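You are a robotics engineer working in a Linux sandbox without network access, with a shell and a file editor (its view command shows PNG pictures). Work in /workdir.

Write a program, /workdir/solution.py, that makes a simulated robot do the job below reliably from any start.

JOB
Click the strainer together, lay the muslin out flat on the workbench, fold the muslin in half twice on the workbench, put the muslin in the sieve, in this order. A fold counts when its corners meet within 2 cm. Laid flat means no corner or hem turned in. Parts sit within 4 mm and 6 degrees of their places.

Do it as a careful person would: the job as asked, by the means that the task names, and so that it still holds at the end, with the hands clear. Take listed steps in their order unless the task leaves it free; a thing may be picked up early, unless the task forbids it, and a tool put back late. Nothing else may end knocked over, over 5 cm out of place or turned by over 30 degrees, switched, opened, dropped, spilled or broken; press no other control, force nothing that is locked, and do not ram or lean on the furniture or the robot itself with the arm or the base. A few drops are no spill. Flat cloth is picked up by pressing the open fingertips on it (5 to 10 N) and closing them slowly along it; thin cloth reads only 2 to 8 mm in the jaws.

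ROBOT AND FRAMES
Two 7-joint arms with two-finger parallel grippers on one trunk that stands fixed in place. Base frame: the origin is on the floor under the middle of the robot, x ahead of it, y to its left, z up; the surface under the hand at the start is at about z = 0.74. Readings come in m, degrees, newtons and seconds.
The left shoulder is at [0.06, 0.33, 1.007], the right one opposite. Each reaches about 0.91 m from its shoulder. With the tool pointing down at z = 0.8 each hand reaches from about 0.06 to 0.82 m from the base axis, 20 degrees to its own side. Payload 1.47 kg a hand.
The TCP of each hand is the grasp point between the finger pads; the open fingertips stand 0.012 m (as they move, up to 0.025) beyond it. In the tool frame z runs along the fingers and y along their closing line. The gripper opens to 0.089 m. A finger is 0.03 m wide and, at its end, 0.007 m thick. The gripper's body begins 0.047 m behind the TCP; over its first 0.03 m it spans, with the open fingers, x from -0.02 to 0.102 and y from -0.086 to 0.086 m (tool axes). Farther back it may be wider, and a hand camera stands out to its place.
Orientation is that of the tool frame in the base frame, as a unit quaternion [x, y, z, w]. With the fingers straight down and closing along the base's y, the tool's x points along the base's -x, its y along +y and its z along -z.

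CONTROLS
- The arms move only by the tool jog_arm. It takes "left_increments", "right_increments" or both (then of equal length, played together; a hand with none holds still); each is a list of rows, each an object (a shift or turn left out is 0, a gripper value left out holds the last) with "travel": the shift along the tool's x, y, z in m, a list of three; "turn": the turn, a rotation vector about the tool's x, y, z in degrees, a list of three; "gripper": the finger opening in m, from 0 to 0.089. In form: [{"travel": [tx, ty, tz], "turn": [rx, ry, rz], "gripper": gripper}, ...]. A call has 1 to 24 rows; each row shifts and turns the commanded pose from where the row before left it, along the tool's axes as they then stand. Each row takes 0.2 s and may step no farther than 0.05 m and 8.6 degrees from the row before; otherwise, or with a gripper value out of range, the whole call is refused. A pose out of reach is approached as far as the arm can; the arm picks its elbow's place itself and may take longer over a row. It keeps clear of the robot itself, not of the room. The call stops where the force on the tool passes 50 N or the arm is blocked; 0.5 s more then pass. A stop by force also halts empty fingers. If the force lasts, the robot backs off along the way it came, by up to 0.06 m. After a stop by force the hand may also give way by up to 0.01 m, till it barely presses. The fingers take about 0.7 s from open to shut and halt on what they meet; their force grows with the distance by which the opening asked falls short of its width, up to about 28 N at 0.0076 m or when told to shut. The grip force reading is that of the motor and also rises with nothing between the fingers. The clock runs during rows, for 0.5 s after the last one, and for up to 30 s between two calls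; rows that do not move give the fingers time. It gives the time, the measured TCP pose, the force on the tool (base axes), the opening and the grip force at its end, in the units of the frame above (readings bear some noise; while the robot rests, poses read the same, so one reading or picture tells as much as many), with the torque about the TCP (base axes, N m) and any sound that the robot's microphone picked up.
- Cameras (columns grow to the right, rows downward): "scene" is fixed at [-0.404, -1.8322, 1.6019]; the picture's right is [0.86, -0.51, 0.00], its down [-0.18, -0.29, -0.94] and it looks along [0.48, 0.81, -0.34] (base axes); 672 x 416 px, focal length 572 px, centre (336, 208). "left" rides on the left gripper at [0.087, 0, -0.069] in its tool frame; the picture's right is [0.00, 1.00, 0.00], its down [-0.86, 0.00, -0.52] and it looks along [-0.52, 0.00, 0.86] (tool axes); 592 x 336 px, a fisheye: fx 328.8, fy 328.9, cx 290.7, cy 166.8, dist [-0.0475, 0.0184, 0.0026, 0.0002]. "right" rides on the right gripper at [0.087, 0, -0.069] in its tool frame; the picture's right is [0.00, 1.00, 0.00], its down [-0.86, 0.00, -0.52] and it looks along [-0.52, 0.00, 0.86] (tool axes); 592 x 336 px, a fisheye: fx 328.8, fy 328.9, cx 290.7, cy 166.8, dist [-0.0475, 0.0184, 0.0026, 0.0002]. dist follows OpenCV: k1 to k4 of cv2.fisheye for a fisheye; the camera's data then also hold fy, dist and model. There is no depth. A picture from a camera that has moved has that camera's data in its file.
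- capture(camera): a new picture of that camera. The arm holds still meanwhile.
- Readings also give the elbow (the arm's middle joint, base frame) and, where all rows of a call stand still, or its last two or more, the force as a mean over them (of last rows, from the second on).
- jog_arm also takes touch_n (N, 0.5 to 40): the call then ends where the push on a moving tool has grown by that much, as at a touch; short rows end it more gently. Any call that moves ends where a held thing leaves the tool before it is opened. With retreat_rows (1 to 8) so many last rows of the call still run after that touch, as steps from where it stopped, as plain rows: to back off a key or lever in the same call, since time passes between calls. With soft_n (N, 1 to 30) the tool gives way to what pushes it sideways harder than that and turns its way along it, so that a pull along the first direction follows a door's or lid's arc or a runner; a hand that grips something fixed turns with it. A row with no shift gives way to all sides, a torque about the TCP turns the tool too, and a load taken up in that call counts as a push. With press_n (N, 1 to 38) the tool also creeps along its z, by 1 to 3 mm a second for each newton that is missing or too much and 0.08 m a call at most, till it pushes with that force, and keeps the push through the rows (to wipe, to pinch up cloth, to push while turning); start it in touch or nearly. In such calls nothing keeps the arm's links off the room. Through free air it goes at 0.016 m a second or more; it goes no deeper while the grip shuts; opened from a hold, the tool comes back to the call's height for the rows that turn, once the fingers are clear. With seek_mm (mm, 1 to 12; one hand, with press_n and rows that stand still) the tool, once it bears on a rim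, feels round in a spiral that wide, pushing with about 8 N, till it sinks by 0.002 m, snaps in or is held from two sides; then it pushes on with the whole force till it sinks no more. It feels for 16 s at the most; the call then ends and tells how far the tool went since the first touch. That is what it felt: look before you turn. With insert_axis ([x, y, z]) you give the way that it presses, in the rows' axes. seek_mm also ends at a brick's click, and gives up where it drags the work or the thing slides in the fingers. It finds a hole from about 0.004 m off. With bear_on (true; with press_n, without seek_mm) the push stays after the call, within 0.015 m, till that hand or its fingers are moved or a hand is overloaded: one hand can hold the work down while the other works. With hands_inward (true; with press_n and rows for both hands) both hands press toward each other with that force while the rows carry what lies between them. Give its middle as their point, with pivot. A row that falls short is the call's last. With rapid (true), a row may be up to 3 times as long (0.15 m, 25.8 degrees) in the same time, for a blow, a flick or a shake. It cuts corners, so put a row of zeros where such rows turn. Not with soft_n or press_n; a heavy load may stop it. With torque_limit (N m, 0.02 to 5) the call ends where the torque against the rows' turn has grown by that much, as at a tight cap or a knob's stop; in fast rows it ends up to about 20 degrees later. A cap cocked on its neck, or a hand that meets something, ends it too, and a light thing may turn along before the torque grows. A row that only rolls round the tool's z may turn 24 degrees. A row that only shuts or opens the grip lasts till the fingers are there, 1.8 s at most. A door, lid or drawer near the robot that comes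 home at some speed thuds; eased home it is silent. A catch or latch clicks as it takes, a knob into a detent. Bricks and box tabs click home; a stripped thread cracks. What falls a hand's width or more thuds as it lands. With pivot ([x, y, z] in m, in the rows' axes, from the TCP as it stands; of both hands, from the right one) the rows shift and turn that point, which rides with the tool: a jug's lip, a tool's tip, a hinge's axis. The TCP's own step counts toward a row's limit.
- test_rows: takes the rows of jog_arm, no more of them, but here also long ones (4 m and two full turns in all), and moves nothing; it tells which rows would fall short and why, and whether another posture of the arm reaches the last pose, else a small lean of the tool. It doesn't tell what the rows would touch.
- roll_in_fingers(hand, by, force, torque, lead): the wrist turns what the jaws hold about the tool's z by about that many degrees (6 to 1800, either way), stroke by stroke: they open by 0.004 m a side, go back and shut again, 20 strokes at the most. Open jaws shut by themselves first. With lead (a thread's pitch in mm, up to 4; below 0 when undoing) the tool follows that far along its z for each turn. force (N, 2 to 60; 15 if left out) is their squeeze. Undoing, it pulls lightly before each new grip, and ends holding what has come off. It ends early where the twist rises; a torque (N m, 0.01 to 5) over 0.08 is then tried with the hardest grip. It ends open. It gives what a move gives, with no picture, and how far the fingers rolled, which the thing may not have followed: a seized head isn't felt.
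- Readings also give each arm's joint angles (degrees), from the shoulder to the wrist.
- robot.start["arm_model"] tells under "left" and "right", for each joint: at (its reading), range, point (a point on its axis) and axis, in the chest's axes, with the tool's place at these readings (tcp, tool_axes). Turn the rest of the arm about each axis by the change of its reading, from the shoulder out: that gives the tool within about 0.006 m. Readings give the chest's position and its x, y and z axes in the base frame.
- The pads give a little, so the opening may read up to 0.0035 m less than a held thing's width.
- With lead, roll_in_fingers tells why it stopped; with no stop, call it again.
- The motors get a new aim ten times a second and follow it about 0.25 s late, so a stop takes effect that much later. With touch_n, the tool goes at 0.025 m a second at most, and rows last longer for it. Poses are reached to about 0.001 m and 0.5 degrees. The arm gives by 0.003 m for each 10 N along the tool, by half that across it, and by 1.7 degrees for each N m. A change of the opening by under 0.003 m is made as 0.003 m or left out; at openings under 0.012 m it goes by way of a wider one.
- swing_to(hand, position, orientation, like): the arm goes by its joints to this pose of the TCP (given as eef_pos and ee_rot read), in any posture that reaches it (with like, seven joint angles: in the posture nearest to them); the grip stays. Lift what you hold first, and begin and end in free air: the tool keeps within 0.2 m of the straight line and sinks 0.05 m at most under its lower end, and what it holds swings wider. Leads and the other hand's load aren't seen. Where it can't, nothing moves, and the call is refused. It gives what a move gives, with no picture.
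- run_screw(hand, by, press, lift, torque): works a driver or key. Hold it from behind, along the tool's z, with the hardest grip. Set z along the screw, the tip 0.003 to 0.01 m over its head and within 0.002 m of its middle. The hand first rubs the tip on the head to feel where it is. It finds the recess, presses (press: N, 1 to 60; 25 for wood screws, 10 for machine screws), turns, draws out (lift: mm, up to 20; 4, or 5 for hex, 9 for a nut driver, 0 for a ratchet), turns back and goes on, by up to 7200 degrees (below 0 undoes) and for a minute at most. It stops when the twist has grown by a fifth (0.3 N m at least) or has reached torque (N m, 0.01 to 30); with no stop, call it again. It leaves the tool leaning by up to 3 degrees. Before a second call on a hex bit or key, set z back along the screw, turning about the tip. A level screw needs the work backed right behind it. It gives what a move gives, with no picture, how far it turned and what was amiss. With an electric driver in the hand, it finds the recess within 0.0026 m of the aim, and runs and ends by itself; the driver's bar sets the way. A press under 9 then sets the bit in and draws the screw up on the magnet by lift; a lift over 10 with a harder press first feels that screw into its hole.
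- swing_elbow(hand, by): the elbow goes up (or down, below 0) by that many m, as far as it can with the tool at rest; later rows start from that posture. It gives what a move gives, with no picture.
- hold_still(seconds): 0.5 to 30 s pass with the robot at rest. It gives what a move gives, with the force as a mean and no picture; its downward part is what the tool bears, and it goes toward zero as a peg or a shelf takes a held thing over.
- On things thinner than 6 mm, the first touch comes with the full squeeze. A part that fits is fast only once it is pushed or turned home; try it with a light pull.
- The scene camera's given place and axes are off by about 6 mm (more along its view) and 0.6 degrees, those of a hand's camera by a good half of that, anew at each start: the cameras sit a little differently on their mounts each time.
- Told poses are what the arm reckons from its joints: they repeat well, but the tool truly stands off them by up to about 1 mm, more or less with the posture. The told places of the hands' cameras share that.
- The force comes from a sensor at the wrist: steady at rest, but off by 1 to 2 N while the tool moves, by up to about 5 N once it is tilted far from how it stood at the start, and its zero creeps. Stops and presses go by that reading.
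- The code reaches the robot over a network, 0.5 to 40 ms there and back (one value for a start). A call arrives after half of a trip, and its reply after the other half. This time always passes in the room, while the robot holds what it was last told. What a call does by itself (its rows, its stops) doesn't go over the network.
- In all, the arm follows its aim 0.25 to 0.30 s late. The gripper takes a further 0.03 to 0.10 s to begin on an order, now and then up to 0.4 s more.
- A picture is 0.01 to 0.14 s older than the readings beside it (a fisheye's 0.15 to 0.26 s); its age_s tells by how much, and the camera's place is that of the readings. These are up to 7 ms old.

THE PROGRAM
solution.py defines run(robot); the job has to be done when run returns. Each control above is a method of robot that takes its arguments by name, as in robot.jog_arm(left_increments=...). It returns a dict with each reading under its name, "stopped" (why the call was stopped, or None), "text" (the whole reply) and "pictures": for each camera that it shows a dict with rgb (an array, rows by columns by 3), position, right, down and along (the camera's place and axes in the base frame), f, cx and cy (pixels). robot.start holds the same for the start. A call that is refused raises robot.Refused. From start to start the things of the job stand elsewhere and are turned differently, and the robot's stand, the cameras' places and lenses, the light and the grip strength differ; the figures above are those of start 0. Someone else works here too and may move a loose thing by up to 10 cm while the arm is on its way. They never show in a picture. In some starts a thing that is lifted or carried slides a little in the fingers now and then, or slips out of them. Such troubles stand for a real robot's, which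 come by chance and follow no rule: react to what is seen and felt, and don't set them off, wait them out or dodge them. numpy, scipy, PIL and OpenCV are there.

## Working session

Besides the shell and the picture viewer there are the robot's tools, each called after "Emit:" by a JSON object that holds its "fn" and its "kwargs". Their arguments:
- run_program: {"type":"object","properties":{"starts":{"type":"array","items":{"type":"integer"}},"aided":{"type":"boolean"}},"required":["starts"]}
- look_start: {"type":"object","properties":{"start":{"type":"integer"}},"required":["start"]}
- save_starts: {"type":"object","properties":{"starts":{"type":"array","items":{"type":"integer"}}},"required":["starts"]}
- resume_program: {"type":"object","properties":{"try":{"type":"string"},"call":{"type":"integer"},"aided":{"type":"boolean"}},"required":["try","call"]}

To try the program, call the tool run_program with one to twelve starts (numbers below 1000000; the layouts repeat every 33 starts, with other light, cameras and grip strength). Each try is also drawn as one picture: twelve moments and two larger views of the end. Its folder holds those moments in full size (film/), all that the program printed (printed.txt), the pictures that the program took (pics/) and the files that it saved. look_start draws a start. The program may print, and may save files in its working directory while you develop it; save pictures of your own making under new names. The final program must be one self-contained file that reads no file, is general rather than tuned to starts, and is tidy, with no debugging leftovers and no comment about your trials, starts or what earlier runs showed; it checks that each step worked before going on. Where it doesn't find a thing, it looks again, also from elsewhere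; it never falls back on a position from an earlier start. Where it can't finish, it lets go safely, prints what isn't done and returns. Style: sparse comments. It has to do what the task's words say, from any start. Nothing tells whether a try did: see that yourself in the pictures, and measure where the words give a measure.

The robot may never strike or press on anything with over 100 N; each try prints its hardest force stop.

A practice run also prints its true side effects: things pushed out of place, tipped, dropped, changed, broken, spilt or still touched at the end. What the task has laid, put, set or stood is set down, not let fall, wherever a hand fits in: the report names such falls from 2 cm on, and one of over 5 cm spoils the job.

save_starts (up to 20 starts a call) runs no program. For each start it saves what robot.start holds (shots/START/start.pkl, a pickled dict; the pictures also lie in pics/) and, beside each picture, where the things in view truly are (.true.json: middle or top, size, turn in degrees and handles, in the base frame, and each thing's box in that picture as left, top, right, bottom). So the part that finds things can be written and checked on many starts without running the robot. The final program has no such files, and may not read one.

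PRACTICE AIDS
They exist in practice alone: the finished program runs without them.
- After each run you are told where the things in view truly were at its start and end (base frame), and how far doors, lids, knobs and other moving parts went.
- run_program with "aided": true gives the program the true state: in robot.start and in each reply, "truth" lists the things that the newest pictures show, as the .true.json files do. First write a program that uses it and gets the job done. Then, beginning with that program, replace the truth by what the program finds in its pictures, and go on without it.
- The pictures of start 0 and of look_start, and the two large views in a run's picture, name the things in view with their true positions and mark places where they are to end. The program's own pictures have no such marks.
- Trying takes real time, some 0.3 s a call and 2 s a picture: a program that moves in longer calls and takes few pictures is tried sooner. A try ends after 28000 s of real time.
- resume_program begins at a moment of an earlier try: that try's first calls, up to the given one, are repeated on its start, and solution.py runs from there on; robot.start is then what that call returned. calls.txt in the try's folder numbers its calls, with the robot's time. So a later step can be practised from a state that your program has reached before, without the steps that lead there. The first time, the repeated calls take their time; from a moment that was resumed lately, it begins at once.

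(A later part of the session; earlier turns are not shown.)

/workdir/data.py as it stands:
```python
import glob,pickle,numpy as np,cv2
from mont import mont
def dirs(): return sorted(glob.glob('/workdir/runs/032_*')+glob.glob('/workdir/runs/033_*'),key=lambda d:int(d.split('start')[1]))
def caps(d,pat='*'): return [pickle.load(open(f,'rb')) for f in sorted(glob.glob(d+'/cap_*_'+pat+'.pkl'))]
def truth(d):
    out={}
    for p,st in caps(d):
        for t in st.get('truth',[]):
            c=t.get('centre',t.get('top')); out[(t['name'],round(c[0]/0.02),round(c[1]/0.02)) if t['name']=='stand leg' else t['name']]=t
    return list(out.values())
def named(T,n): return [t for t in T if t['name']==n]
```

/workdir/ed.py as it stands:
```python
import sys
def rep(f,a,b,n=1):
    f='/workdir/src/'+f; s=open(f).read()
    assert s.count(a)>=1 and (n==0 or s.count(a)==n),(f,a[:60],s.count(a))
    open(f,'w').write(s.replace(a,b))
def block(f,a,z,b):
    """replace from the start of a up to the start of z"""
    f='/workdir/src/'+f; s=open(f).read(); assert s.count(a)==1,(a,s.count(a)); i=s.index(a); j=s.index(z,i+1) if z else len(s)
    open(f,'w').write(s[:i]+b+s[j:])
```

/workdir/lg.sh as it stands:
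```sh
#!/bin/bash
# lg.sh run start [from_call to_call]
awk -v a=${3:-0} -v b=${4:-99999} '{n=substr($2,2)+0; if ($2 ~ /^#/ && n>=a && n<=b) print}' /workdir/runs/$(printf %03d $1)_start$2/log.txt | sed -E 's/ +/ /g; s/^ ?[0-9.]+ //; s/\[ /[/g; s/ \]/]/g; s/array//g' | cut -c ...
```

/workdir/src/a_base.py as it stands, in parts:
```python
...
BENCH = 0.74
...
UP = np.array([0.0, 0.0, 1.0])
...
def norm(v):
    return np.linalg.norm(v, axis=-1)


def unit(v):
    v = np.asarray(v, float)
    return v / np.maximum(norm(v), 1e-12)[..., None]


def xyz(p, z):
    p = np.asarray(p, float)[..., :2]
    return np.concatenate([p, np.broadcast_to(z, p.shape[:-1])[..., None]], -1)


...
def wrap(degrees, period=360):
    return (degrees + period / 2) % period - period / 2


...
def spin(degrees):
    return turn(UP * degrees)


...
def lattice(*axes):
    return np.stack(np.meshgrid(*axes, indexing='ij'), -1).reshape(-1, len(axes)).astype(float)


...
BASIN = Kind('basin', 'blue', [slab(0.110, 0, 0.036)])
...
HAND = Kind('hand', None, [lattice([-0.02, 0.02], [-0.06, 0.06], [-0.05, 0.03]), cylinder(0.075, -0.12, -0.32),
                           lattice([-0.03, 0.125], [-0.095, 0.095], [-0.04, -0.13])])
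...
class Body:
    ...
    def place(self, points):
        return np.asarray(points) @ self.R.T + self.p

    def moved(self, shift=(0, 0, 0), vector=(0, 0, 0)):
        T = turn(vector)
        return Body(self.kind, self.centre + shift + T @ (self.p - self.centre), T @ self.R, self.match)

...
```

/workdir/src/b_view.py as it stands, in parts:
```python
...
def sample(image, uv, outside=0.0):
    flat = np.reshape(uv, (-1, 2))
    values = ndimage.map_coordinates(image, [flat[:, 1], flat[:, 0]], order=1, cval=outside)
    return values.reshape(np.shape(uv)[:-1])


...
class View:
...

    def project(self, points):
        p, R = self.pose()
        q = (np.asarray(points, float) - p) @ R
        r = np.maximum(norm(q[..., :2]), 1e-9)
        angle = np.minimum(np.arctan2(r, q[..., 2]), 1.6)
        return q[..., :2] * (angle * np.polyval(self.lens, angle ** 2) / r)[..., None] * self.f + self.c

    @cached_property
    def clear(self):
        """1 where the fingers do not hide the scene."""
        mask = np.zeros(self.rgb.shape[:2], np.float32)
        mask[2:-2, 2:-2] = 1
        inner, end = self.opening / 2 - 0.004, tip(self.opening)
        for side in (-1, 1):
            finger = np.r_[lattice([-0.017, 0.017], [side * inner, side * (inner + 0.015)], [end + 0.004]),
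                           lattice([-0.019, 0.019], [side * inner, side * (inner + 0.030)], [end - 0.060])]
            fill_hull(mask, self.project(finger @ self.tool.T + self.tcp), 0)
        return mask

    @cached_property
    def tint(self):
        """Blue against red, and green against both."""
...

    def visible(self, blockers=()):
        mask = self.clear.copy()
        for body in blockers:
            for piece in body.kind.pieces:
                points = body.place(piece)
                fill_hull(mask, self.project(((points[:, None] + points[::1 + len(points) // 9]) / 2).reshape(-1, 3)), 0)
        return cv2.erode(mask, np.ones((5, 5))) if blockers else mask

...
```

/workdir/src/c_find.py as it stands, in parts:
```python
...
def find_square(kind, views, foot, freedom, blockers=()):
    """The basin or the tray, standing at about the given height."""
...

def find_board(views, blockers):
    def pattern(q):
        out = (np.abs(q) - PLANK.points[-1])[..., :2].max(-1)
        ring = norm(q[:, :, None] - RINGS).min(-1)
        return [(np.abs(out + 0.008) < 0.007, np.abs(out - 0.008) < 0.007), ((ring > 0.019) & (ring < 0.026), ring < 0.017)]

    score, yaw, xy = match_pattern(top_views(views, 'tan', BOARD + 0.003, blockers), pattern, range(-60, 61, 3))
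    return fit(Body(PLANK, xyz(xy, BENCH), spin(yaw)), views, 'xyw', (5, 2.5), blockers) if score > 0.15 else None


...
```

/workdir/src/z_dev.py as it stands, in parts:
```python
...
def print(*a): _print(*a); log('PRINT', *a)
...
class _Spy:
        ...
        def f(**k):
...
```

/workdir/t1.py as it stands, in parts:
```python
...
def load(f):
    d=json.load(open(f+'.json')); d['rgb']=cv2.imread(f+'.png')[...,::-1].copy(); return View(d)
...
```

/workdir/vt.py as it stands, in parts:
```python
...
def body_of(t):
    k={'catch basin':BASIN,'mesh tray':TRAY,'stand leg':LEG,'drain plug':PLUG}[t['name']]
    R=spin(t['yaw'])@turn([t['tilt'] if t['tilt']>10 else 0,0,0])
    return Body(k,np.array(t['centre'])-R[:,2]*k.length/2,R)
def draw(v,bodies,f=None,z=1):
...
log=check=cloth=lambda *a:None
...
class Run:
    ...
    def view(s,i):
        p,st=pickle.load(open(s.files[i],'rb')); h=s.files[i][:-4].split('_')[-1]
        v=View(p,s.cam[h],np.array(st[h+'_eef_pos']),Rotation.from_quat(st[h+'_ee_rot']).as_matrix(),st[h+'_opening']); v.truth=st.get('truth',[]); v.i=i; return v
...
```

```bash
cd /workdir && W=200 ./lg.sh 36 18 238 257;  W=200 ./lg.sh 36 14 217 235 | grep -v carry
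```

```text
#238 refit [0.3998 0.2869 0.751] 90 1.77 free [0.4 0.2868 0.7519] 90 1.81
#238 CHECK leg [0.4 0.287 0.751] err [-0.2 -0.1 -0.] tilt 90/90 m 1.77
#238 plan leg 4 [(([0.3891, 0.2861, 0.7714]), 24, 4, 0), (([0.5781, 0.102 , 0.7977]), 66, -146, 30)]
#239 . l [0.3932 0.2862 0.93] [-99 76 124 154 -69 84 -35] F [0.5, 0.2, 0.6] g 0.0888 0.0 
#240 . l [0.3887 0.2855 0.8416] [-102 86 105 166 -97 82 -109] F [-0.2, 0.6, 0.5] g 0.0888 0.0 
#242 before pick [1.4628 -0.0128 0.] 0.8451612903225807
#243 . l [0.3889 0.2855 0.8419] [-102 86 105 166 -97 82 -109] F [0.0, 0.3, 0.6] g 0.0384 0.1 
#244 . l [0.3905 0.287 0.7705] [-101 84 85 166 -116 75 -106] F [0.0, 0.4, 0.8] g 0.0381 0.1 {'touch_n': 6}
#245 . l [0.3903 0.2868 0.7706] [-102 83 85 167 -116 75 -106] F [0.2, 0.4, 0.8] g 0.0216 27.6 
#245 picked 0.0216
#245 carry [[389, 286, 805], [458, 304, 809], [510, 306, 836], [539, 283, 841], [549, 241, 845], [552, 193, 843], [559, 148, 842], [574, 111, 845]]
#246 . l [0.5512 0.2045 0.8436] [-50 96 93 141 -140 117 37] F [0.2, 0.8, 0.5] g 0.0216 27.4 
#247 . l [0.5781 0.1013 0.8336] [-22 92 85 122 -150 128 115] F [0.2, 0.2, 0.5] g 0.0216 27.6 
#249 CHECK basin [0.512 0.051 0.758] err [-3.5 20.2 0.] tilt 0/0 yaw 1.0 m 0.84 watched at hover
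#249 CHECK leg [0.595 0.113 0.823] err [-0.1 0.1 -1.1] tilt 0/0 m 0.00 in hand
#249 carry [[578, 102, 834]]
#250 . l [0.575 0.1235 0.8335] [-25 92 84 125 -150 128 117] F [0.2, 0.3, 0.4] g 0.0216 28.2 
#252 CHECK basin [0.513 0.051 0.758] err [-1.6 20.3 0.] tilt 0/0 yaw 0.8 m 0.81 watched at hover
#252 CHECK leg [0.592 0.135 0.823] err [0.7 0.1 -1.2] tilt 0/1 m 0.00 in hand
#253 . l [0.5783 0.1223 0.8268] [-25 92 83 125 -150 127 117] F [-0.1, -0.3, 2.4] g 0.0216 28.1 
#254 . l [0.5779 0.1226 0.8268] [-25 91 83 125 -150 127 117] F [0.3, 0.5, 1.3] g 0.0216 27.2 {'touch_n': 4}
#254 first stop [0.3201 -0.1211 29.0572]
#255 . l [0.5781 0.1223 0.8267] [-25 91 83 124 -150 128 117] F [-0.3, 1.5, 9.5] g 0.0216 28.1 {'press_n': 9}
#255 seek from [0.5201 -0.4211 28.9572]
#256 . l [0.5774 0.1182 0.819] [-24 91 82 124 -149 126 120] F [0.0, 0.9, 1.3] g 0.0216 28.4 {'press_n': 18, 'seek_mm': 6}
#256 !! ['the left tool went since the first touch: [-0.0007, -0.004, -0.0079]', 'stopped in row 6 (left hand): it sank and bears again, or is held from two sides; the commanded pose is now the measur
#256 pressed [-0.1799 -4.5211 21.2572] False
#257 . l [0.5778 0.1228 0.8337] [-25 90 84 125 -148 127 118] F [0.4, 0.4, 0.1] g 0.0216 28.0 
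#257 carry [[578, 123, 843], [556, 169, 843], [543, 216, 845], [545, 264, 869], [560, 312, 869], [579, 361, 868], [591, 409, 868], [590, 457, 867], [574, 504, 807]]
#217 refit [0.4085 0.5214 0.751] 90 1.69 free [0.4085 0.5213 0.7518] 90 1.67
#217 CHECK leg [0.409 0.521 0.751] err [0.5 0.4 -0.] tilt 90/90 m 1.69
#217 plan leg 4 [(([0.4135, 0.5309, 0.7714]), 24, -118, 0), (([0.4762, 0.0927, 0.7977]), 66, -148, 150)]
#218 . l [0.4133 0.5307 0.8407] [-103 47 78 118 -31 76 55] F [-0.7, 0.2, 0.0] g 0.0884 0.0 
#220 before pick [-0.7875 -1.2105 0.] 0.782051282051282
#221 . l [0.4134 0.5306 0.841] [-103 47 78 118 -31 75 55] F [-0.5, 0.0, 0.2] g 0.0381 0.0 
#222 . l [0.4129 0.5304 0.7711] [-98 52 69 120 -38 67 56] F [-0.6, 0.1, 0.1] g 0.0381 0.1 {'touch_n': 6}
#223 . l [0.4132 0.5315 0.7712] [-98 52 69 120 -38 68 56] F [-0.4, 0.2, 0.2] g 0.0215 27.9 
#223 picked 0.0215
#224 . l [0.4803 0.2738 0.8563] [-110 14 119 150 -76 28 119] F [0.1, 0.0, 0.3] g 0.0215 27.9 
#225 . l [0.4778 0.0924 0.8342] [-89 -27 140 131 -71 52 146] F [0.3, 0.4, 0.8] g 0.0215 28.1 
#227 CHECK basin [0.41 0.042 0.758] err [0.8 19.3 0.] tilt 0/0 yaw -0.4 m 0.80 watched at hover
#227 CHECK leg [0.495 0.104 0.824] err [1.1 -0.2 0.6] tilt 0/0 m 0.00 in hand
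#228 . l [0.4751 0.1126 0.8334] [-89 -25 139 134 -74 52 148] F [0.2, 0.2, 0.8] g 0.0215 27.9 
#230 CHECK basin [0.41 0.042 0.758] err [0.8 19.2 0.] tilt 0/0 yaw -0.7 m 0.74 watched at hover
#230 CHECK leg [0.492 0.123 0.823] err [0.4 0.5 0.6] tilt 0/0 m 0.00 in hand
#231 . l [0.4757 0.1127 0.828] [-89 -26 139 134 -75 52 150] F [-0.6, 1.2, 7.1] g 0.0215 27.4 
#232 . l [0.4758 0.1129 0.8281] [-89 -26 139 135 -75 51 150] F [0.1, 0.3, 1.6] g 0.0215 28.1 {'touch_n': 4}
#232 first stop [0.386 0.4589 30.3572]
#233 . l [0.4758 0.1126 0.828] [-89 -26 139 134 -75 51 150] F [-1.7, 1.2, 9.7] g 0.0215 28.1 {'press_n': 9}
#233 seek from [0.386 0.1589 30.2572]
#234 . l [0.4773 0.1135 0.82] [-88 -28 138 135 -77 49 152] F [0.1, -0.1, 1.6] g 0.0215 28.1 {'press_n': 18, 'seek_mm': 6}
#234 !! ['the left tool went since the first touch: [0.0014, 0.0007, -0.0081]', 'stopped in row 6 (left hand): it sank and bears again, or is held from two sides; the commanded pose is now the measure
#234 pressed [1.886 1.0589 22.2572] False
#235 . l [0.4756 0.1122 0.8327] [-87 -26 137 135 -75 51 148] F [0.5, 0.4, 0.4] g 0.0215 27.4 
```

```bash
cd /workdir && cat vt.py && python3 - <<'E'
from vt import *
E
```

```text
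import glob,time
exec(''.join(open(f).read() for f in sorted(glob.glob('/workdir/src/[a-y]_*.py'))))
from data import dirs,caps,truth,named,mont,pickle
np.set_printoptions(precision=4,suppress=True,linewidth=200)
def views(d,pat,h,cam):
    return [View(p,cam,np.array(st[h+'_eef_pos']),Rotation.from_quat(st[h+'_ee_rot']).as_matrix(),st[h+'_opening']) for p,st in caps(d,pat)]
def body_of(t):
    k={'catch basin':BASIN,'mesh tray':TRAY,'stand leg':LEG,'drain plug':PLUG}[t['name']]
    R=spin(t['yaw'])@turn([t['tilt'] if t['tilt']>10 else 0,0,0])
    return Body(k,np.array(t['centre'])-R[:,2]*k.length/2,R)
def draw(v,bodies,f=None,z=1):
    im=(v.rgb[...,::-1] if f is None else np.dstack([np.clip(getattr(v,f)*200,0,255)]*3)).astype(np.uint8).copy()
    im[v.clear<1]//=2; im[v.clear<1]+=np.uint8([40,0,40])
    im=cv2.resize(im,None,fx=z,fy=z,interpolation=cv2.INTER_CUBIC)
    for b in bodies:
        for u in v.project(b.place(v.outline(b)[0])):
            x,y=((u+0.5)*z-0.5).round().astype(int)
            if 0<=x<im.shape[1] and 0<=y<im.shape[0]: im[y,x]=(255,255,0)
    return im
def crop(v,b,f=None,size=0.06,px=300):
    uv=v.project(b.centre); k=size*330/norm(v.pose()[0]-b.centre); z=px/2/k
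    im=(v.rgb[...,::-1] if f is None else np.dstack([np.clip(getattr(v,f)*200,0,255)]*3)).astype(np.uint8).copy()
    M=np.array([[z,0,px/2-uv[0]*z],[0,z,px/2-uv[1]*z]]); im=cv2.warpAffine(im,M,(px,px),flags=cv2.INTER_CUBIC)
    for u in v.project(b.place(v.outline(b)[0])): cv2.circle(im,tuple(((M@np.r_[u,1])*16).astype(int).tolist()),10,(255,200,0),-1,cv2.LINE_AA,4)
    return im
log=check=cloth=lambda *a:None
import os,re
class Run:
    def __init__(s,n,start=None):
        s.d=sorted(glob.glob('/workdir/runs/%03d_start%s'%(n,'*' if start is None else start)))[0]; s.cam={h:Camera() for h in HANDS}
        s.files={int(os.path.basename(f).split('_')[1]):f for f in glob.glob(s.d+'/cap_*.pkl')}; s.ids=sorted(s.files); s.log=open(s.d+'/log.txt').read()
        for h in HANDS:
            k=[i for i in s.ids if h in os.path.basename(s.files[i])]
            if k: s.view(k[0])
        for h,m in zip(('right','left'),re.findall(r'CHECK basin.* m \S+ \[(.*)\]',s.log)): s.cam[h].offset=np.array(m.split(),float)*[.001,.001,.001,1,1,1]
    def view(s,i):
        p,st=pickle.load(open(s.files[i],'rb')); h=s.files[i][:-4].split('_')[-1]
        v=View(p,s.cam[h],np.array(st[h+'_eef_pos']),Rotation.from_quat(st[h+'_ee_rot']).as_matrix(),st[h+'_opening']); v.truth=st.get('truth',[]); v.i=i; return v
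    def views(s,a,b): return [s.view(i) for i in s.ids if a<=i<=b]
def label(im,t):
    im=np.ascontiguousarray(im); cv2.putText(im,str(t),(3,15),0,0.55,(0,255,255),1); return im
def fake_rig():
    from truth import start
    class R_: pass
    r=R_(); r.start=start(0); return Rig(r)
def rebuild(r):
    rig=fake_rig(); b=Bench(rig)
    R=[r.view(i) for i in r.ids if 'right' in r.files[i][-10:]][:5]; L=[r.view(i) for i in r.ids if 'left' in r.files[i][-10:]]
    V=L[:7]; b.basin=b.home=find_square(BASIN,R,BENCH,'xyw'); b.tray=find_square(TRAY,V,BOARD,'xyzw'); b.board=find_board(V,[b.tray,b.basin]); b.map_floor(V,R); b.take_stock(V)
    return rig,b,L
def showmap(b,k=0,extra=()):
    im=cv2.applyColorMap(np.uint8(np.clip((b.maps[k]-0.73)*2500,0,255)),cv2.COLORMAP_TURBO)
    for p in extra: cv2.circle(im,tuple(cell_of(p).round().astype(int).tolist()),1,(255,255,255),-1)
    return np.ascontiguousarray(im[20:380,300:760][::-1,::-1])
```

```bash
cd /workdir && cat > t16.py <<'E'
from vt import *
ims=[]
for s,i in ((18,249),(14,227),(18,65),(14,281)):
    r=Run(36,s); v=r.view(i); st=pickle.load(open(r.files[i],'rb'))[1]
    hand=Body(HAND,st['left_eef_pos'],Rotation.from_quat(st['left_ee_rot']).as_matrix())
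    b=find_square(BASIN,[v],BENCH,'xyw',[hand]); T=body_of([t for t in v.truth if t['name']=='catch basin'][0])
    print(s,i,(b.p-T.p)*1000,b.match)
    im=draw(v,[b]); im[v.visible([hand])<1]//=2
    ims.append(im)
cv2.imwrite('tmp/a.png',np.vstack([np.hstack(ims[:2]),np.hstack(ims[2:])]))
E
python3 t16.py; grep -h "watched" runs/036_*/log.txt | sed -E 's/.*err \[ *([-0-9.]+) +([-0-9.]+).*yaw ([-0-9.]+) m ([0-9.]+).*/\1,\2,\3,\4/' | tr '\n' ' '
```

```text
18 249 [-0.418  19.6867  0.    ] 0.8764044943820225
14 227 [ 1.241  17.1821  0.    ] 0.8131868131868132
18 65 [-1.1678 -0.8953  0.    ] 0.8625
14 281 [ 1.1472 -2.2395  0.    ] 0.6891891891891891
-1.3,0.,-0.3,0.91 -1.,0.2,-0.1,0.89 0.8,-0.6,0.0,0.76 -2.5,0.5,0.3,0.92 -0.6,-0.4,0.5,0.95 -1.,-0.7,-0.2,0.83 -2.1,1.1,0.3,0.90 -1.2,-0.4,-0.0,0.87 -2.3,1.6,1.4,0.46 -1.5,0.8,0.1,0.62 -1.4,0.9,0.1,0.53 -2.1,-0.5,-0.3,0.45 -49.3,30.9,25.0,0.22 -3.3,-0.4,0.3,0.56 -3.3,-0.4,0.3,0.56 -1.9,0.,-0.2,0.54 1.4,0.4,1.8,0.56 -0.3,-3.4,-1.3,0.91 -0.3,-0.4,-1.3,0.91 -0.3,0.6,-1.3,0.91 1.2,-1.8,0.8,0.81 -0.8,0.8,0.9,0.82 0.8,19.3,-0.4,0.80 0.8,19.2,-0.7,0.74 1.1,3.9,0.7,0.53 1.4,16.8,0.3,0.62 -0.1,-19.1,0.0,0.69 0.4,0.5,-0.4,0.72 0.7,0.1,0.2,0.74 -1.3,0.1,0.2,0.74 -1.4,-18.5,0.1,0.41 -1.4,-18.5,0.1,0.41 -2.4,-19.5,0.1,0.41 -4.4,-17.5,0.1,0.41 -0.4,-1.1,-0.9,0.88 -9.7,10.7,6.0,0.47 -8.1,10.3,5.7,0.44 -0.1,-1.8,-0.6,0.78 1.6,19.4,-0.1,0.82 0.8,0.3,-0.1,0.85 1.5,19.4,-0.2,0.82 1.2,19.3,-0.1,0.82 0.3,-1.4,-0.2,0.94 0.2,0.5,-0.4,0.91 -0.8,0.5,-0.4,0.91 -0.8,0.5,-0.4,0.91 -0.7,-0.1,-0.4,0.99 -0.2,-0.,0.2,0.96 -0.6,0.9,-0.3,0.59 -9.6,7.9,-1.3,0.59 -9.6,7.9,-1.3,0.59 -10.6,8.9,-1.3,0.59 -1.2,-0.9,-0.1,0.86 -1.4,-1.3,0.0,0.96 1.3,1.5,0.4,0.80 -1.7,1.5,0.4,0.80 0.6,-1.5,-0.6,0.78 0.1,-0.8,-0.4,0.86 -0.9,0.1,-0.1,0.97 -2.7,-0.9,0.2,0.79 -3.5,20.2,1.0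,0.84 -1.6,20.3,0.8,0.81 1.1,-1.,-0.7,0.82 -1.4,1.3,-0.6,0.87 -2.4,1.3,0.4,0.87 -1.4,1.7,0.0,0.43 -6.4,3.7,-1.0,0.43 -12.4,7.7,-1.0,0.43 -24.4,14.7,-1.0,0.43 -3.,-0.5,0.2,0.89 -0.9,19.7,-0.4,0.88 -0.8,19.5,-0.1,0.87 2.8,19.4,-1.0,0.63 0.3,19.5,-0.2,0.77 -0.5,0.5,-0.3,0.80 -0.5,0.3,-0.6,0.67 -1.,-0.3,-0.4,0.90 -0.7,-0.3,-0.3,0.88 -1.2,-0.8,-0.6,0.85 -2.1,-0.5,-0.6,0.87 -0.9,-0.4,-0.3,0.85 0.9,-2.6,-0.2,0.84 -13.,14.2,7.0,0.45 0.8,-0.3,-0.9,0.57 -54.,3.5,9.5,0.21 1.5,1.5,-0.2,0.71 -59.8,2.1,0.5,0.33 -0.1,-3.4,-0.5,0.78 0.1,-0.2,0.1,0.97 -0.9,2.1,0.7,0.85 -0.3,1.9,0.7,0.79 -0.4,2.8,0.9,0.99 -0.4,0.8,-0.1,0.99 -0.5,2.7,0.3,0.46 -4.5,4.7,0.3,0.46 -12.5,11.7,-0.7,0.46 -18.5,16.7,0.3,0.46 -3.1,19.1,0.9,0.53 8.3,11.1,-4.7,0.35 9.,11.2,-5.0,0.30 -1.,-0.8,0.7,0.83 1.1,-1.3,0.1,0.97 -0.9,1.7,0.1,0.97 2.7,-0.,-0.2,0.90 0.4,0.4,-0.2,0.88 2.3,-0.4,-0.8,0.97 0.7,-0.1,-0.6,0.45 0.7,-0.5,-0.2,0.56 0.6,-0.6,-0.2,0.54 0.8,-0.4,0.1,0.54 0.9,-0.4,0.1,0.56 0.7,0.4,-0.3,0.88 -1.1,19.6,-0.7,0.80 -1.,19.4,-0.6,0.81 0.3,0.7,-0.3,0.94 -1.1,0.8,-0.6,0.97 -1.1,1.8,-0.6,0.97 -1.1,1.8,0.4,0.97 -2.1,1.3,-0.5,0.88 1.1,-0.,-0.1,0.94 1.2,0.2,0.0,0.93 -0.8,1.5,0.1,0.92 -2.8,-0.5,0.1,0.92 -1.2,1.2,-0.1,0.58 -5.2,6.2,-1.1,0.58 -10.2,12.2,-1.1,0.58 -13.2,15.2,-1.1,0.58 
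```

View /workdir/tmp/a.png

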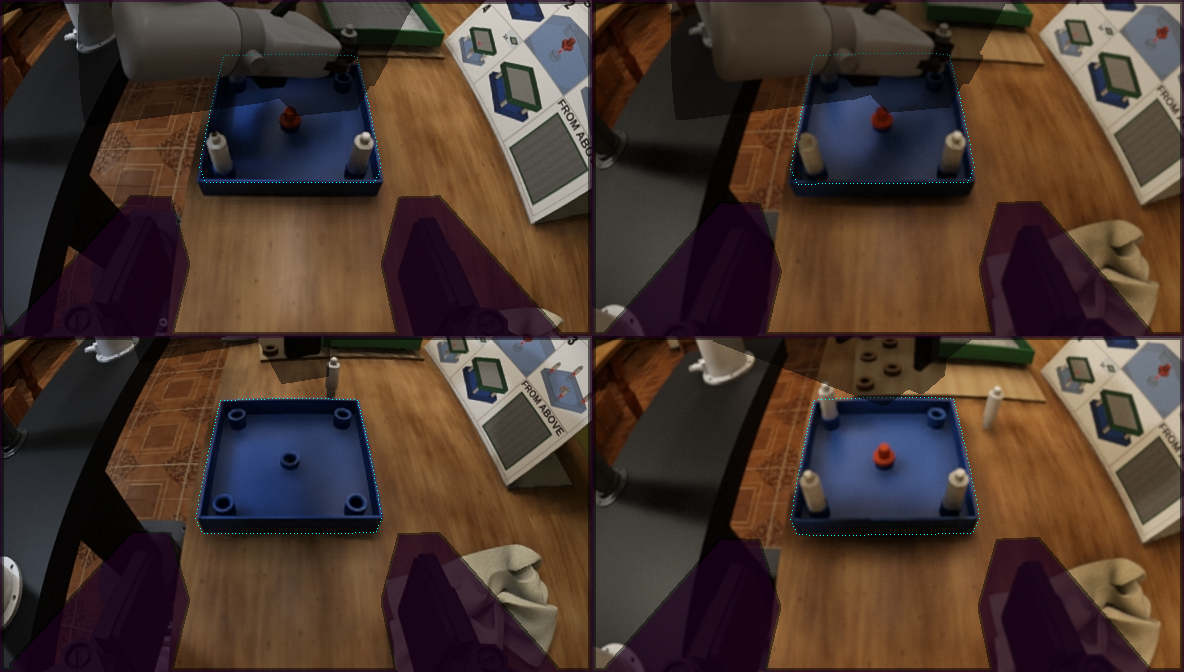

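```bash
cd /workdir && python3 - <<'E'
from ed import *
rep('b_view.py','''    def visible(self, blockers=()):''','''    @cached_property
    def detail(self):
        """The blue channel without its soft shadows."""
        level = np.log(cv2.GaussianBlur(self.rgb[..., 2], (0, 0), 0.8) + 10) + self.pale / 2
        return level - cv2.GaussianBlur(level, (0, 0), 3)

    def visible(self, blockers=()):''')
rep('c_find.py','''def find_board(views, blockers):''','''def follow(basin, before, after, blockers):
    """Where the basin has gone between two pictures from one place, going by the look of its rim."""
    side = lattice(np.arange(0.101, 0.116, 0.0015), np.arange(-0.11, 0.11, 0.005), [BASIN.length])
    rim = np.concatenate([side @ spin(a) for a in range(0, 360, 90)])
    rim = rim[sample(before.clear, before.project(basin.place(rim))) > 0.99]
    wanted = sample(before.detail, before.project(basin.place(rim)))
    visible = after.visible(blockers)

    def rated(body):
        uv = after.project(body.place(rim))
        shown = sample(visible, uv) > 0.99
        a, b = wanted[shown], sample(after.detail, uv[shown])
        return Body(BASIN, body.p, body.R, unit(a) @ unit(b) * min(1, shown.mean() / 0.35))

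    def climb(body):
        for step in (0.002, 0.002, 0.001, 0.001, 0.0005, 0.0003):
            moves = lattice(*[[-step, 0, step]] * 3)
            body = max((rated(body.moved(xyz(m, 0), UP * m[2] * 500)) for m in moves), key=lambda b: b.match)
        return body

    starts = [basin]
    if rough := find_square(BASIN, [after], BENCH, 'xyw', blockers):
        rough = Body(BASIN, rough.p, spin(basin.yaw + wrap(rough.yaw - basin.yaw, 90)))
        shifts = lattice(np.arange(-4, 5, 2), np.arange(-24, 25, 2), [0]) / 1000
        starts.append(max((rated(rough.moved(rough.R @ shift)) for shift in shifts), key=lambda b: b.match))
    best = max(map(climb, starts), key=lambda b: b.match)
    return best if best.match > 0.5 else None


def find_board(views, blockers):''')
E
cat > t16.py <<'E'
from vt import *
import sys
for s in (18,14,20,17,29,5,4,12):
    r=Run(36,s); ref=None; out=[]
    refs=[int(x) for x in re.findall(r'#(\d+) CHECK basin.* watched\n',r.log)]
    stop=([int(x) for x in re.findall(r'#(\d+) tray stop',r.log)]+[9999])[0]
    for i in r.ids:
        if i<refs[0] or i>stop or 'right' not in r.files[i][-10:]: continue
        v=r.view(i); st=pickle.load(open(r.files[i],'rb'))[1]
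        T=[t for t in v.truth if t['name']=='catch basin']
        if not T: continue
        T=body_of(T[0]); T=Body(BASIN,T.p,spin(wrap(T.yaw,90)))
        if ref and norm(v.tcp-ref[0].tcp)<0.003:
            hand=Body(HAND,st['left_eef_pos'],Rotation.from_quat(st['left_ee_rot']).as_matrix())
            t0=time.time(); b=follow(ref[1],ref[0],v,[hand])
            out.append('%d:None'%i if not b else '%.1f,%.1f,%.1f(%.2f|%d)'%(*((b.p-T.p)*1000)[:2],wrap(b.yaw-T.yaw,90),b.match,norm(T.p-ref[1].p)*1000))
        if i in refs: ref=(v,T)
    print(s,' '.join(out),'t%.1f'%(time.time()-t0))
E
python3 t16.py
```

```text
18 0.0,-0.2,0.0(0.98|0) 0.1,-0.3,0.0(0.98|0) 0.0,0.0,0.0(0.98|0) -0.3,0.2,0.0(0.96|3) 0.0,0.0,0.0(0.99|0) -0.2,0.3,-0.0(0.98|0) -0.3,0.3,0.0(0.98|0) -0.8,0.7,0.6(0.54|0) 0.5,-0.2,-0.0(0.95|0) 0.2,-0.3,0.4(0.92|1) 0.3,-0.2,0.4(0.93|1) 0.5,0.5,-0.5(0.95|1) 0.3,0.3,-0.3(0.95|1) 0.2,0.5,-0.4(0.95|1) 0.0,-0.3,0.0(0.97|0) 0.5,-1.2,0.2(0.56|1) 0.2,-1.5,0.4(0.56|1) t0.5
14 0.3,0.3,-0.1(0.96|0) 0.2,1.0,0.1(0.93|2) -0.2,1.0,-0.4(0.92|4) 0.5,2.0,0.1(0.84|6) 0.2,-0.2,0.0(0.94|0) 0.4,-0.0,-0.2(0.90|3) 0.5,-0.2,-0.2(0.90|3) -0.5,-0.5,-0.2(0.92|3) 0.0,0.0,0.0(0.97|0) 0.0,0.3,0.0(0.96|0) -0.3,0.3,0.1(0.97|0) 0.0,-0.2,0.0(0.98|0) -0.2,-0.1,0.0(0.98|0) 0.0,-0.3,0.0(0.98|0) 365:None 369:None t0.5
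20 0.0,0.0,0.0(0.99|0) 0.0,0.0,0.0(0.99|0) -0.6,0.7,0.3(0.98|2) -0.5,0.5,0.2(0.95|2) -0.3,0.8,0.1(0.97|3) 0.0,0.8,0.0(0.94|3) 0.0,0.7,-0.4(0.95|2) -0.5,1.2,-0.2(0.96|2) -0.5,1.2,-0.2(0.96|2) 0.0,0.0,0.0(0.99|0) -0.4,-0.3,0.0(0.96|2) -0.3,-0.9,-0.0(0.96|2) -0.5,-1.0,0.0(0.95|2) 0.0,0.0,0.0(0.99|0) 0.3,-0.1,0.0(0.97|0) 0.3,-0.2,0.1(0.98|0) 0.0,0.0,0.0(0.99|0) 0.0,0.0,0.0(0.98|0) 0.0,-0.3,0.0(0.98|0) 0.0,0.0,0.0(0.98|0) 0.0,0.0,0.0(0.98|0) -0.0,0.2,-0.1(0.98|0) 0.0,0.3,0.0(0.98|0) 0.0,0.5,0.0(0.97|0) -0.1,0.3,0.0(0.98|0) t0.6
17 0.0,0.0,0.0(0.98|0) 0.0,0.0,0.0(0.98|0) 0.5,-0.2,0.5(0.97|8) 0.0,0.0,0.0(0.99|0) 0.0,0.0,0.0(0.98|0) 0.0,-0.1,-0.0(0.99|0) 0.0,0.0,0.0(0.98|0) -0.5,0.2,-0.1(0.97|2) 0.0,-0.1,-0.1(0.96|2) 0.0,0.0,0.0(0.99|0) -0.2,0.0,0.0(0.63|1) -0.2,0.2,-0.1(0.94|1) 0.0,0.0,-0.2(0.95|1) -0.7,0.1,0.6(0.88|2) 335:None 339:None t0.6
29 0.0,-0.3,0.0(0.88|0) -0.5,-0.2,0.1(0.94|2) -0.3,-0.2,0.0(0.93|2) -0.2,-0.2,0.0(0.93|2) -0.5,-0.2,0.1(0.93|2) -0.3,-0.5,0.0(0.94|2) -0.2,-0.5,0.0(0.96|2) -0.3,-0.5,0.0(0.96|2) -0.1,-0.3,0.0(0.95|2) -0.6,-0.6,0.1(0.95|2) -0.3,0.3,0.1(0.71|0) -0.2,0.5,0.2(0.95|2) 0.0,0.0,0.2(0.93|1) 0.6,0.4,0.1(0.92|1) 0.0,-0.5,-0.2(0.54|3) -0.3,-0.2,-0.4(0.53|3) t0.6
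5 0.0,0.0,0.0(0.99|0) 0.0,0.0,0.0(0.99|0) -0.0,0.2,-0.0(0.97|2) 0.0,0.3,0.0(0.95|2) 0.0,0.0,0.0(0.97|2) -0.0,0.0,0.1(0.96|2) 0.0,0.0,0.0(0.98|0) 0.3,0.0,-0.1(0.75|1) 0.1,-0.8,0.7(0.95|1) 0.3,-0.6,0.1(0.94|1) 0.8,-0.8,0.3(0.93|1) 0.7,-0.6,0.4(0.93|1) 0.6,-0.7,0.4(0.93|1) 0.0,0.3,0.1(0.98|0) 0.1,0.2,0.0(0.98|0) 0.1,0.2,0.2(0.99|0) -0.8,0.3,0.1(0.98|1) 370:None 374:None t0.4
4 0.0,0.0,0.0(0.99|0) 0.5,0.7,0.0(0.73|3) 0.5,0.6,-0.0(0.94|4) 0.3,0.3,-0.2(0.94|7) 0.9,-0.1,-0.6(0.92|8) 0.7,0.4,-0.3(0.92|12) 200:None 204:None t0.6
12 82:None 0.3,-1.0,-0.2(0.89|0) 0.6,-0.1,0.1(0.94|1) -0.0,-0.1,0.5(0.89|1) 0.5,-0.2,0.2(0.87|2) 0.2,-0.2,-0.0(0.96|0) 0.4,-0.7,0.0(0.96|1) 1.3,-1.0,-0.7(0.56|0) 1.0,-1.0,-0.6(0.57|0) t0.6
```

```bash
cd /workdir && cat > t17.py <<'E'
from vt import *
ims=[]
for s,i in ((12,82),(14,365),(17,335),(5,370),(4,200),(29,337),(18,344)):
    r=Run(36,s); refs=[int(x) for x in re.findall(r'#(\d+) CHECK basin.* watched\n',r.log)]
    j=max(x for x in refs if x<i); v0=r.view(j); v=r.view(i); st=pickle.load(open(r.files[i],'rb'))[1]
    def tb(v,n='catch basin'):
        T=body_of([t for t in v.truth if t['name']==n][0]); return Body(T.kind,T.p,spin(wrap(T.yaw,90)))
    bl=[Body(HAND,st['left_eef_pos'],Rotation.from_quat(st['left_ee_rot']).as_matrix())]+([tb(v,'mesh tray')] if i>100 else [])
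    b=follow(tb(v0),v0,v,bl); T=tb(v)
    print(s,i,b and ((b.p-T.p)*1000,wrap(b.yaw-T.yaw,90),b.match),norm(v.tcp-v0.tcp))
    im=draw(v,[T]); im[v.visible(bl)<1]//=2; ims.append(im)
    if s==12: ims.append(draw(v0,[]))
cv2.imwrite('tmp/a.png',np.vstack([np.hstack(ims[:2]),np.hstack(ims[2:4])]))
E
python3 t17.py
```

```text
12 82 None 0.0
14 365 None 0.00019999999999997797
17 335 (array([-0.5, -1.5,  0. ]), np.float64(0.25), np.float64(0.6670608875299744)) 0.00024494897427830217
5 370 None 0.00014142135623733317
4 200 None 0.0
29 337 None 0.0003999999999999837
18 344 None 9.999999999998899e-05
```

View /workdir/tmp/a.png

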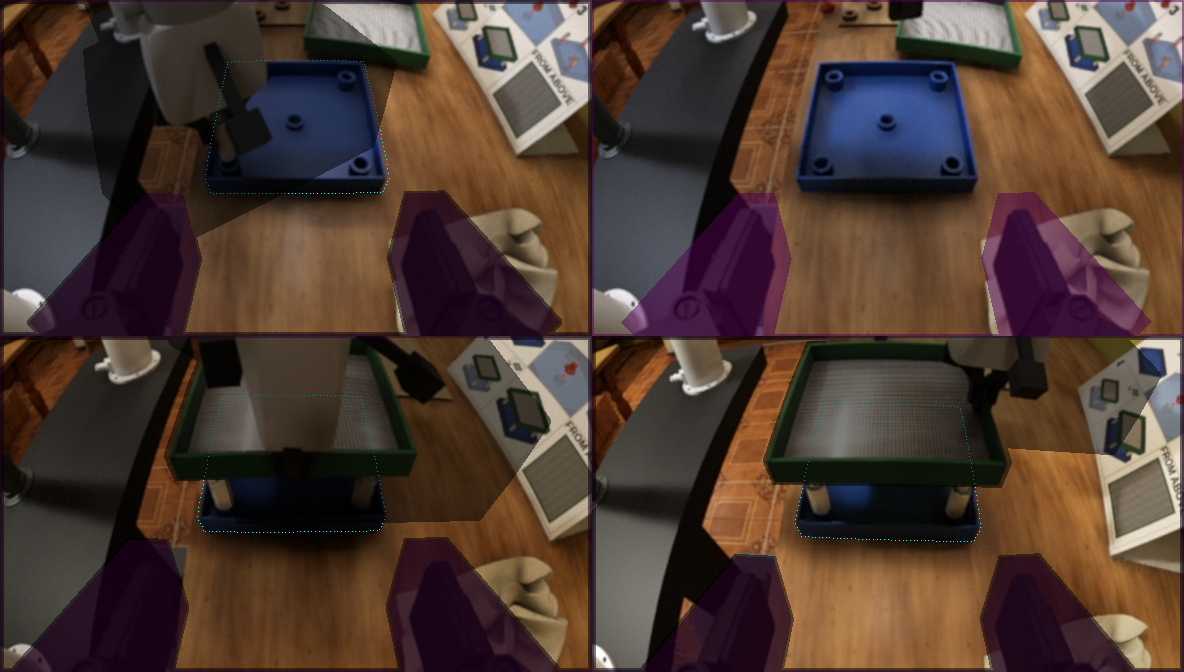

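```bash
cd /workdir && sed -i 's/return best if best.match > 0.5 else None\r\?$/return best if best.match > 0.3 else None/' src/c_find.py && sed -i 's/shown.mean() \/ 0.35/shown.mean() \/ 0.25/' src/c_find.py && grep -n "best.match >" src/c_find.py && sed -i "s/b=follow(tb(v0),v0,v,bl)/b=follow(tb(v0),v0,v,bl[1:])/" t17.py && python3 t17.py && sed -i 's/follow(ref\[1\],ref\[0\],v,\[hand\])/follow(ref[1],ref[0],v,[])/; s/^            out.append/            if not b or b.match<0.8 or norm(b.p-T.p)>0.0012: out.append/' t16.py && python3 t16.py
```

```text
108:    return best if best.match > 0.3 else None
210:    return best if best.match > 0.55 else None
12 82 (array([-0.105, -0.323,  0.   ]), np.float64(0.16486271833173305), np.float64(0.8537980237817273)) 0.0
14 365 (array([ 0.2, -1. ,  0. ]), np.float64(-0.5), np.float64(0.7148308114045857)) 0.00019999999999997797
17 335 (array([-0.5, -1.5,  0. ]), np.float64(0.25), np.float64(0.6670608875299744)) 0.00024494897427830217
5 370 (array([ 0. , -0.5,  0. ]), np.float64(-0.14999999999999858), np.float64(0.6982138344068778)) 0.00014142135623733317
4 200 None 0.0
29 337 (array([0.5, 0. , 0. ]), np.float64(-0.25), np.float64(0.7780325592472122)) 0.0003999999999999837
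18 344 (array([ 0.8, -1. ,  0. ]), np.float64(0.3500000000000014), np.float64(0.7010467190008581)) 9.999999999998899e-05
18 -0.2,0.2,0.1(0.79|3) 0.3,0.0,0.0(0.79|0) 0.0,-0.1,0.5(0.72|1) 0.2,-1.0,0.6(0.43|1) 0.4,-1.2,0.6(0.43|1) t0.7
14 0.5,1.0,0.1(0.79|2) -0.5,1.2,-0.3(0.63|4) 0.5,2.0,0.1(0.84|6) 0.5,0.0,-0.2(0.56|3) 0.5,0.0,-0.2(0.69|3) 0.8,-0.7,-0.8(0.33|2) 0.8,-0.7,-0.8(0.33|2) t0.5
20 -0.5,0.5,0.2(0.78|2) -0.2,0.7,0.2(0.78|3) -0.5,1.2,-0.2(0.96|2) -0.5,1.2,-0.2(0.96|2) t0.6
17 -0.3,0.5,-0.1(0.76|1) -0.2,0.3,-0.1(0.74|1) -0.5,-1.6,0.2(0.43|6) -0.3,-1.5,0.2(0.43|6) t0.6
29 -0.5,-0.2,0.1(0.68|2) -0.2,-0.2,-0.0(0.74|2) -0.5,-0.4,0.1(0.79|2) -0.3,-0.2,0.1(0.70|2) -0.1,0.2,0.1(0.76|0) 0.2,0.0,-0.1(0.50|3) 0.0,0.0,-0.1(0.49|3) t0.6
5 0.5,0.0,0.0(0.69|1) 0.3,-0.5,-0.1(0.48|3) 0.2,-0.5,-0.1(0.48|3) t0.6
4 0.0,0.2,0.0(0.77|3) 0.2,0.7,0.0(0.62|4) 0.7,-0.7,-0.6(0.39|12) 0.8,-0.5,-0.8(0.39|12) t0.6
12 0.3,-0.9,-0.1(0.64|0) 1.0,-1.0,-0.5(0.43|0) 1.0,-1.0,-0.6(0.44|0) t0.6
```

```bash
cd /workdir && for s in 5 20 29 17 12; do echo == $s; W=150 ./lg.sh 36 $s 0 345 | grep -E "PRINT" | cut -c1-90 | sed 's/PRINT trying again//' | tr '\n' ';'; echo; done; n=$(W=150 ./lg.sh 36 5 | grep "met something" | head -1 | sed 's/#\([0-9]*\).*/\1/'); W=220 ./lg.sh 36 5 $((n-7)) $n
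```

```text
== 5
#94 : a part is not home;#236 : the fingers met something over the leg;#290 : the fingers met something over the leg;
== 20
#150 : the leg did not go in;#221 : [0.4 0.28 0.93] is out of reach;#270 : [0.4 0.28 0.93] is out of reach;#318 : [0.4 0.28 0.93] is out of reach;
== 29
#122 : a part is not home;#157 : [0.6 0.07 1.1] is out of reach;
== 17
#93 : the plug did not go in;#170 : a part is not home;
== 12
#200 : stopped in row 8 (left hand): the held thing left the tool; the c;#293 : stopped in row 7 (left hand): the held thing left the tool; the c;
#230 refit [0.5126 0.1347 0.751] 90 1.79 free [0.5141 0.1356 0.7588] 97 1.06
#230 CHECK leg [0.513 0.135 0.751] err [-0.4 -0.3 -0.] tilt 90/90 m 1.79
#230 plan leg 4 [(([0.5173, 0.1197, 0.7684]), 58, -73, 30), (([0.5358, -0.0043, 0.8027]), 32, 47, 8)]
#231 . l [0.5177 0.1197 0.838] [24 61 29 59 -48 120 158] F [-0.1, -0.3, 0.3] g 0.0888 0.0 
#233 before pick [0.3856 -0.3786 0.] 0.958904109589041
#234 . l [0.5177 0.1199 0.8382] [24 61 29 59 -48 120 158] F [0.0, 0.0, 0.2] g 0.0384 0.1 
#235 . l [0.5178 0.119 0.772] [25 67 27 59 -48 115 160] F [-0.1, 0.0, 0.0] g 0.0381 0.1 {'touch_n': 6}
#236 . l [0.5169 0.1208 0.8378] [25 60 27 61 -47 119 157] F [-0.1, 0.0, -0.1] g 0.0381 0.0 
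#236 PRINT trying again: the fingers met something over the leg
```

```bash
cd /workdir && W=220 ./lg.sh 36 5 284 290 | cut -c1-140; W=220 ./lg.sh 36 5 338 352 | cut -c1-140|grep -v carry; echo; W=200 ./lg.sh 36 20 214 222| cut -c1-140;  W=200 ./lg.sh 36 29 150 158| cut -c1-140; grep -n "#235" runs/036_start5/log.txt | cut -c1-300
```

```text
#284 refit [0.5128 0.1349 0.751] 90 1.77 free [0.5129 0.1351 0.7528] 90 1.74
#284 CHECK leg [0.513 0.135 0.751] err [-0.2 -0.1 -0.] tilt 90/90 m 1.77
#284 plan leg 4 [(([0.5175, 0.1199, 0.7684]), 58, -73, 30), (([0.536 , -0.0035, 0.8027]), 32, 47, 8)]
#285 . l [0.5174 0.1189 0.8394] [39 57 2 61 -31 112 150] F [0.1, -0.3, 0.1] g 0.0888 0.0 
#287 before pick [0.3992 -0.444 0.] 0.9727891156462585
#288 . l [0.517 0.1194 0.839] [39 57 2 62 -31 112 150] F [-0.1, -0.2, -0.4] g 0.0381 0.0 
#289 . l [0.5178 0.1195 0.7718] [39 64 1 61 -30 106 152] F [-0.3, -0.4, 0.1] g 0.0381 0.0 {'touch_n': 6}
#290 . l [0.5178 0.1193 0.8388] [40 57 0 62 -30 111 149] F [-0.4, 0.0, 0.1] g 0.0381 0.0 
#290 PRINT trying again: the fingers met something over the leg
#338 refit [0.5127 0.1349 0.751] 90 1.74 free [0.5132 0.1362 0.754] 87 1.32
#338 CHECK leg [0.513 0.135 0.751] err [-0.3 -0.1 -0.] tilt 90/90 m 1.74
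#338 plan leg 4 [(([0.5174, 0.1199, 0.7684]), 58, -73, 30), (([0.5361, -0.0028, 0.8027]), 32, 47, 8)]
#339 . l [0.5168 0.1207 0.839] [59 62 -35 64 -7 105 135] F [-0.4, 0.2, -0.2] g 0.0888 0.1 
#341 before pick [0.5816 -0.2599 0.] 0.9726027397260274
#342 . l [0.5169 0.1207 0.8391] [59 62 -35 64 -7 105 135] F [0.0, 0.2, 0.0] g 0.0375 0.0 
#343 . l [0.5173 0.1188 0.7697] [57 68 -33 62 -5 101 138] F [-0.8, 0.9, 2.6] g 0.0375 0.1 {'touch_n': 6}
#344 . l [0.5179 0.1189 0.7706] [57 69 -33 62 -5 101 138] F [-2.7, 0.3, 6.4] g 0.0216 27.8 
#344 picked 0.0216
#345 . l [0.5297 0.0388 0.8439] [46 37 -3 88 -29 76 4] F [0.4, 0.5, -0.2] g 0.0216 27.8 
#346 . l [0.5361 -0.0021 0.8384] [39 32 8 98 -43 60 -61] F [0.3, 0.4, 0.0] g 0.0216 28.3 
#348 CHECK basin [0.466 -0.07 0.758] err [-0.8 1.5 0.] tilt 0/0 yaw 0.1 m 0.92 watched at hover
#348 CHECK leg [0.548 0.011 0.822] err [-1.3 -0.9 1.4] tilt 0/0 m 0.00 in hand
#349 . l [0.5366 -0.0013 0.8306] [38 32 8 99 -43 59 -61] F [0.3, 0.6, 0.1] g 0.0216 27.9 
#350 . l [0.5363 -0.0011 0.8232] [38 33 8 99 -44 58 -60] F [0.1, 0.2, 0.3] g 0.0216 28.7 {'touch_n': 4}
#350 first stop [0.0299 0.0512 20.4791]
#351 . l [0.5369 -0.0017 0.8032] [39 35 7 99 -45 57 -58] F [-1.0, 0.5, 7.2] g 0.0216 27.8 {'press_n': 9}
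#352 . l [0.5376 -0.0025 0.8018] [40 36 7 99 -46 57 -58] F [-3.7, 3.1, 18.6] g 0.0216 28.0 {'press_n': 18}
#352 !! ['heard: snap']
#352 pressed [1.3299 -1.3488 -0.9209] True

#214 . l [0.436 0.0762 0.805] [25 12 9 132 -3 36 36] F [-0.2, 0.0, -0.1] g 0.0376 0.1 
#215 . l [0.4341 0.0774 0.8711] [25 4 10 129 -1 47 35] F [0.0, 0.2, -0.4] g 0.0376 0.0 
#216 . l [0.4063 0.2791 0.9017] [7 -18 2 147 1 52 79] F [0.2, -0.1, 0.1] g 0.0889 0.1 
#219 . l [0.4068 0.2787 0.9012] [31 -19 -22 146 -9 52 -73] F [0.3, 0.0, 0.2] g 0.0889 0.1 
#221 refit [0.4048 0.2785 0.751] 90 1.83 free [0.4046 0.2786 0.7502] 91 1.05
#221 CHECK leg [0.405 0.278 0.751] err [-0.2 0.5 -0.] tilt 90/90 m 1.83
#221 plan leg 4 [(([0.3952, 0.2786, 0.7709]), 18, -1, 0), (([0.5887, 0.0927, 0.7966]), 72, 119, 150)]
#221 PRINT trying again: [0.4 0.28 0.93] is out of reach
#222 . l [0.4067 0.2786 0.901] [31 -19 -22 146 -9 52 -73] F [0.3, 0.0, -0.1] g 0.0889 0.1 
#152 . l [0.2021 0.0384 1.0276] [1 -87 54 145 41 77 30] F [0.8, 0.6, 0.1] g 0.0887 0.0 
#154 CHECK plug [0.282 0.36 0.757] err [0.6 0.8 0.8] tilt 52/52 m 1.54
#154 CHECK leg [0.597 0.32 0.79] err [-0.3 -0.1 0.] tilt 0/0 m 1.37
#154 CHECK leg [0.268 0.269 0.751] err [-1.6 1.1 -0.1] tilt 90/90 m 1.29
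#155 . l [0.4178 -0.0186 1.1039] [-80 -51 85 68 34 112 101] F [-0.5, 0.7, -0.3] g 0.0887 0.1 
#157 PRINT trying again: [0.6 0.07 1.1] is out of reach
#158 . l [0.4186 0.2727 1.1039] [-62 -48 54 115 18 90 70] F [-0.2, 0.1, -0.6] g 0.0887 0.0 
206: 372.9 #235    . l [0.5178 0.119  0.772 ] [ 25  67  27  59 -48 115 160] F [-0.1, 0.0, 0.0] g 0.0381 0.1 {'touch_n': 6}
```

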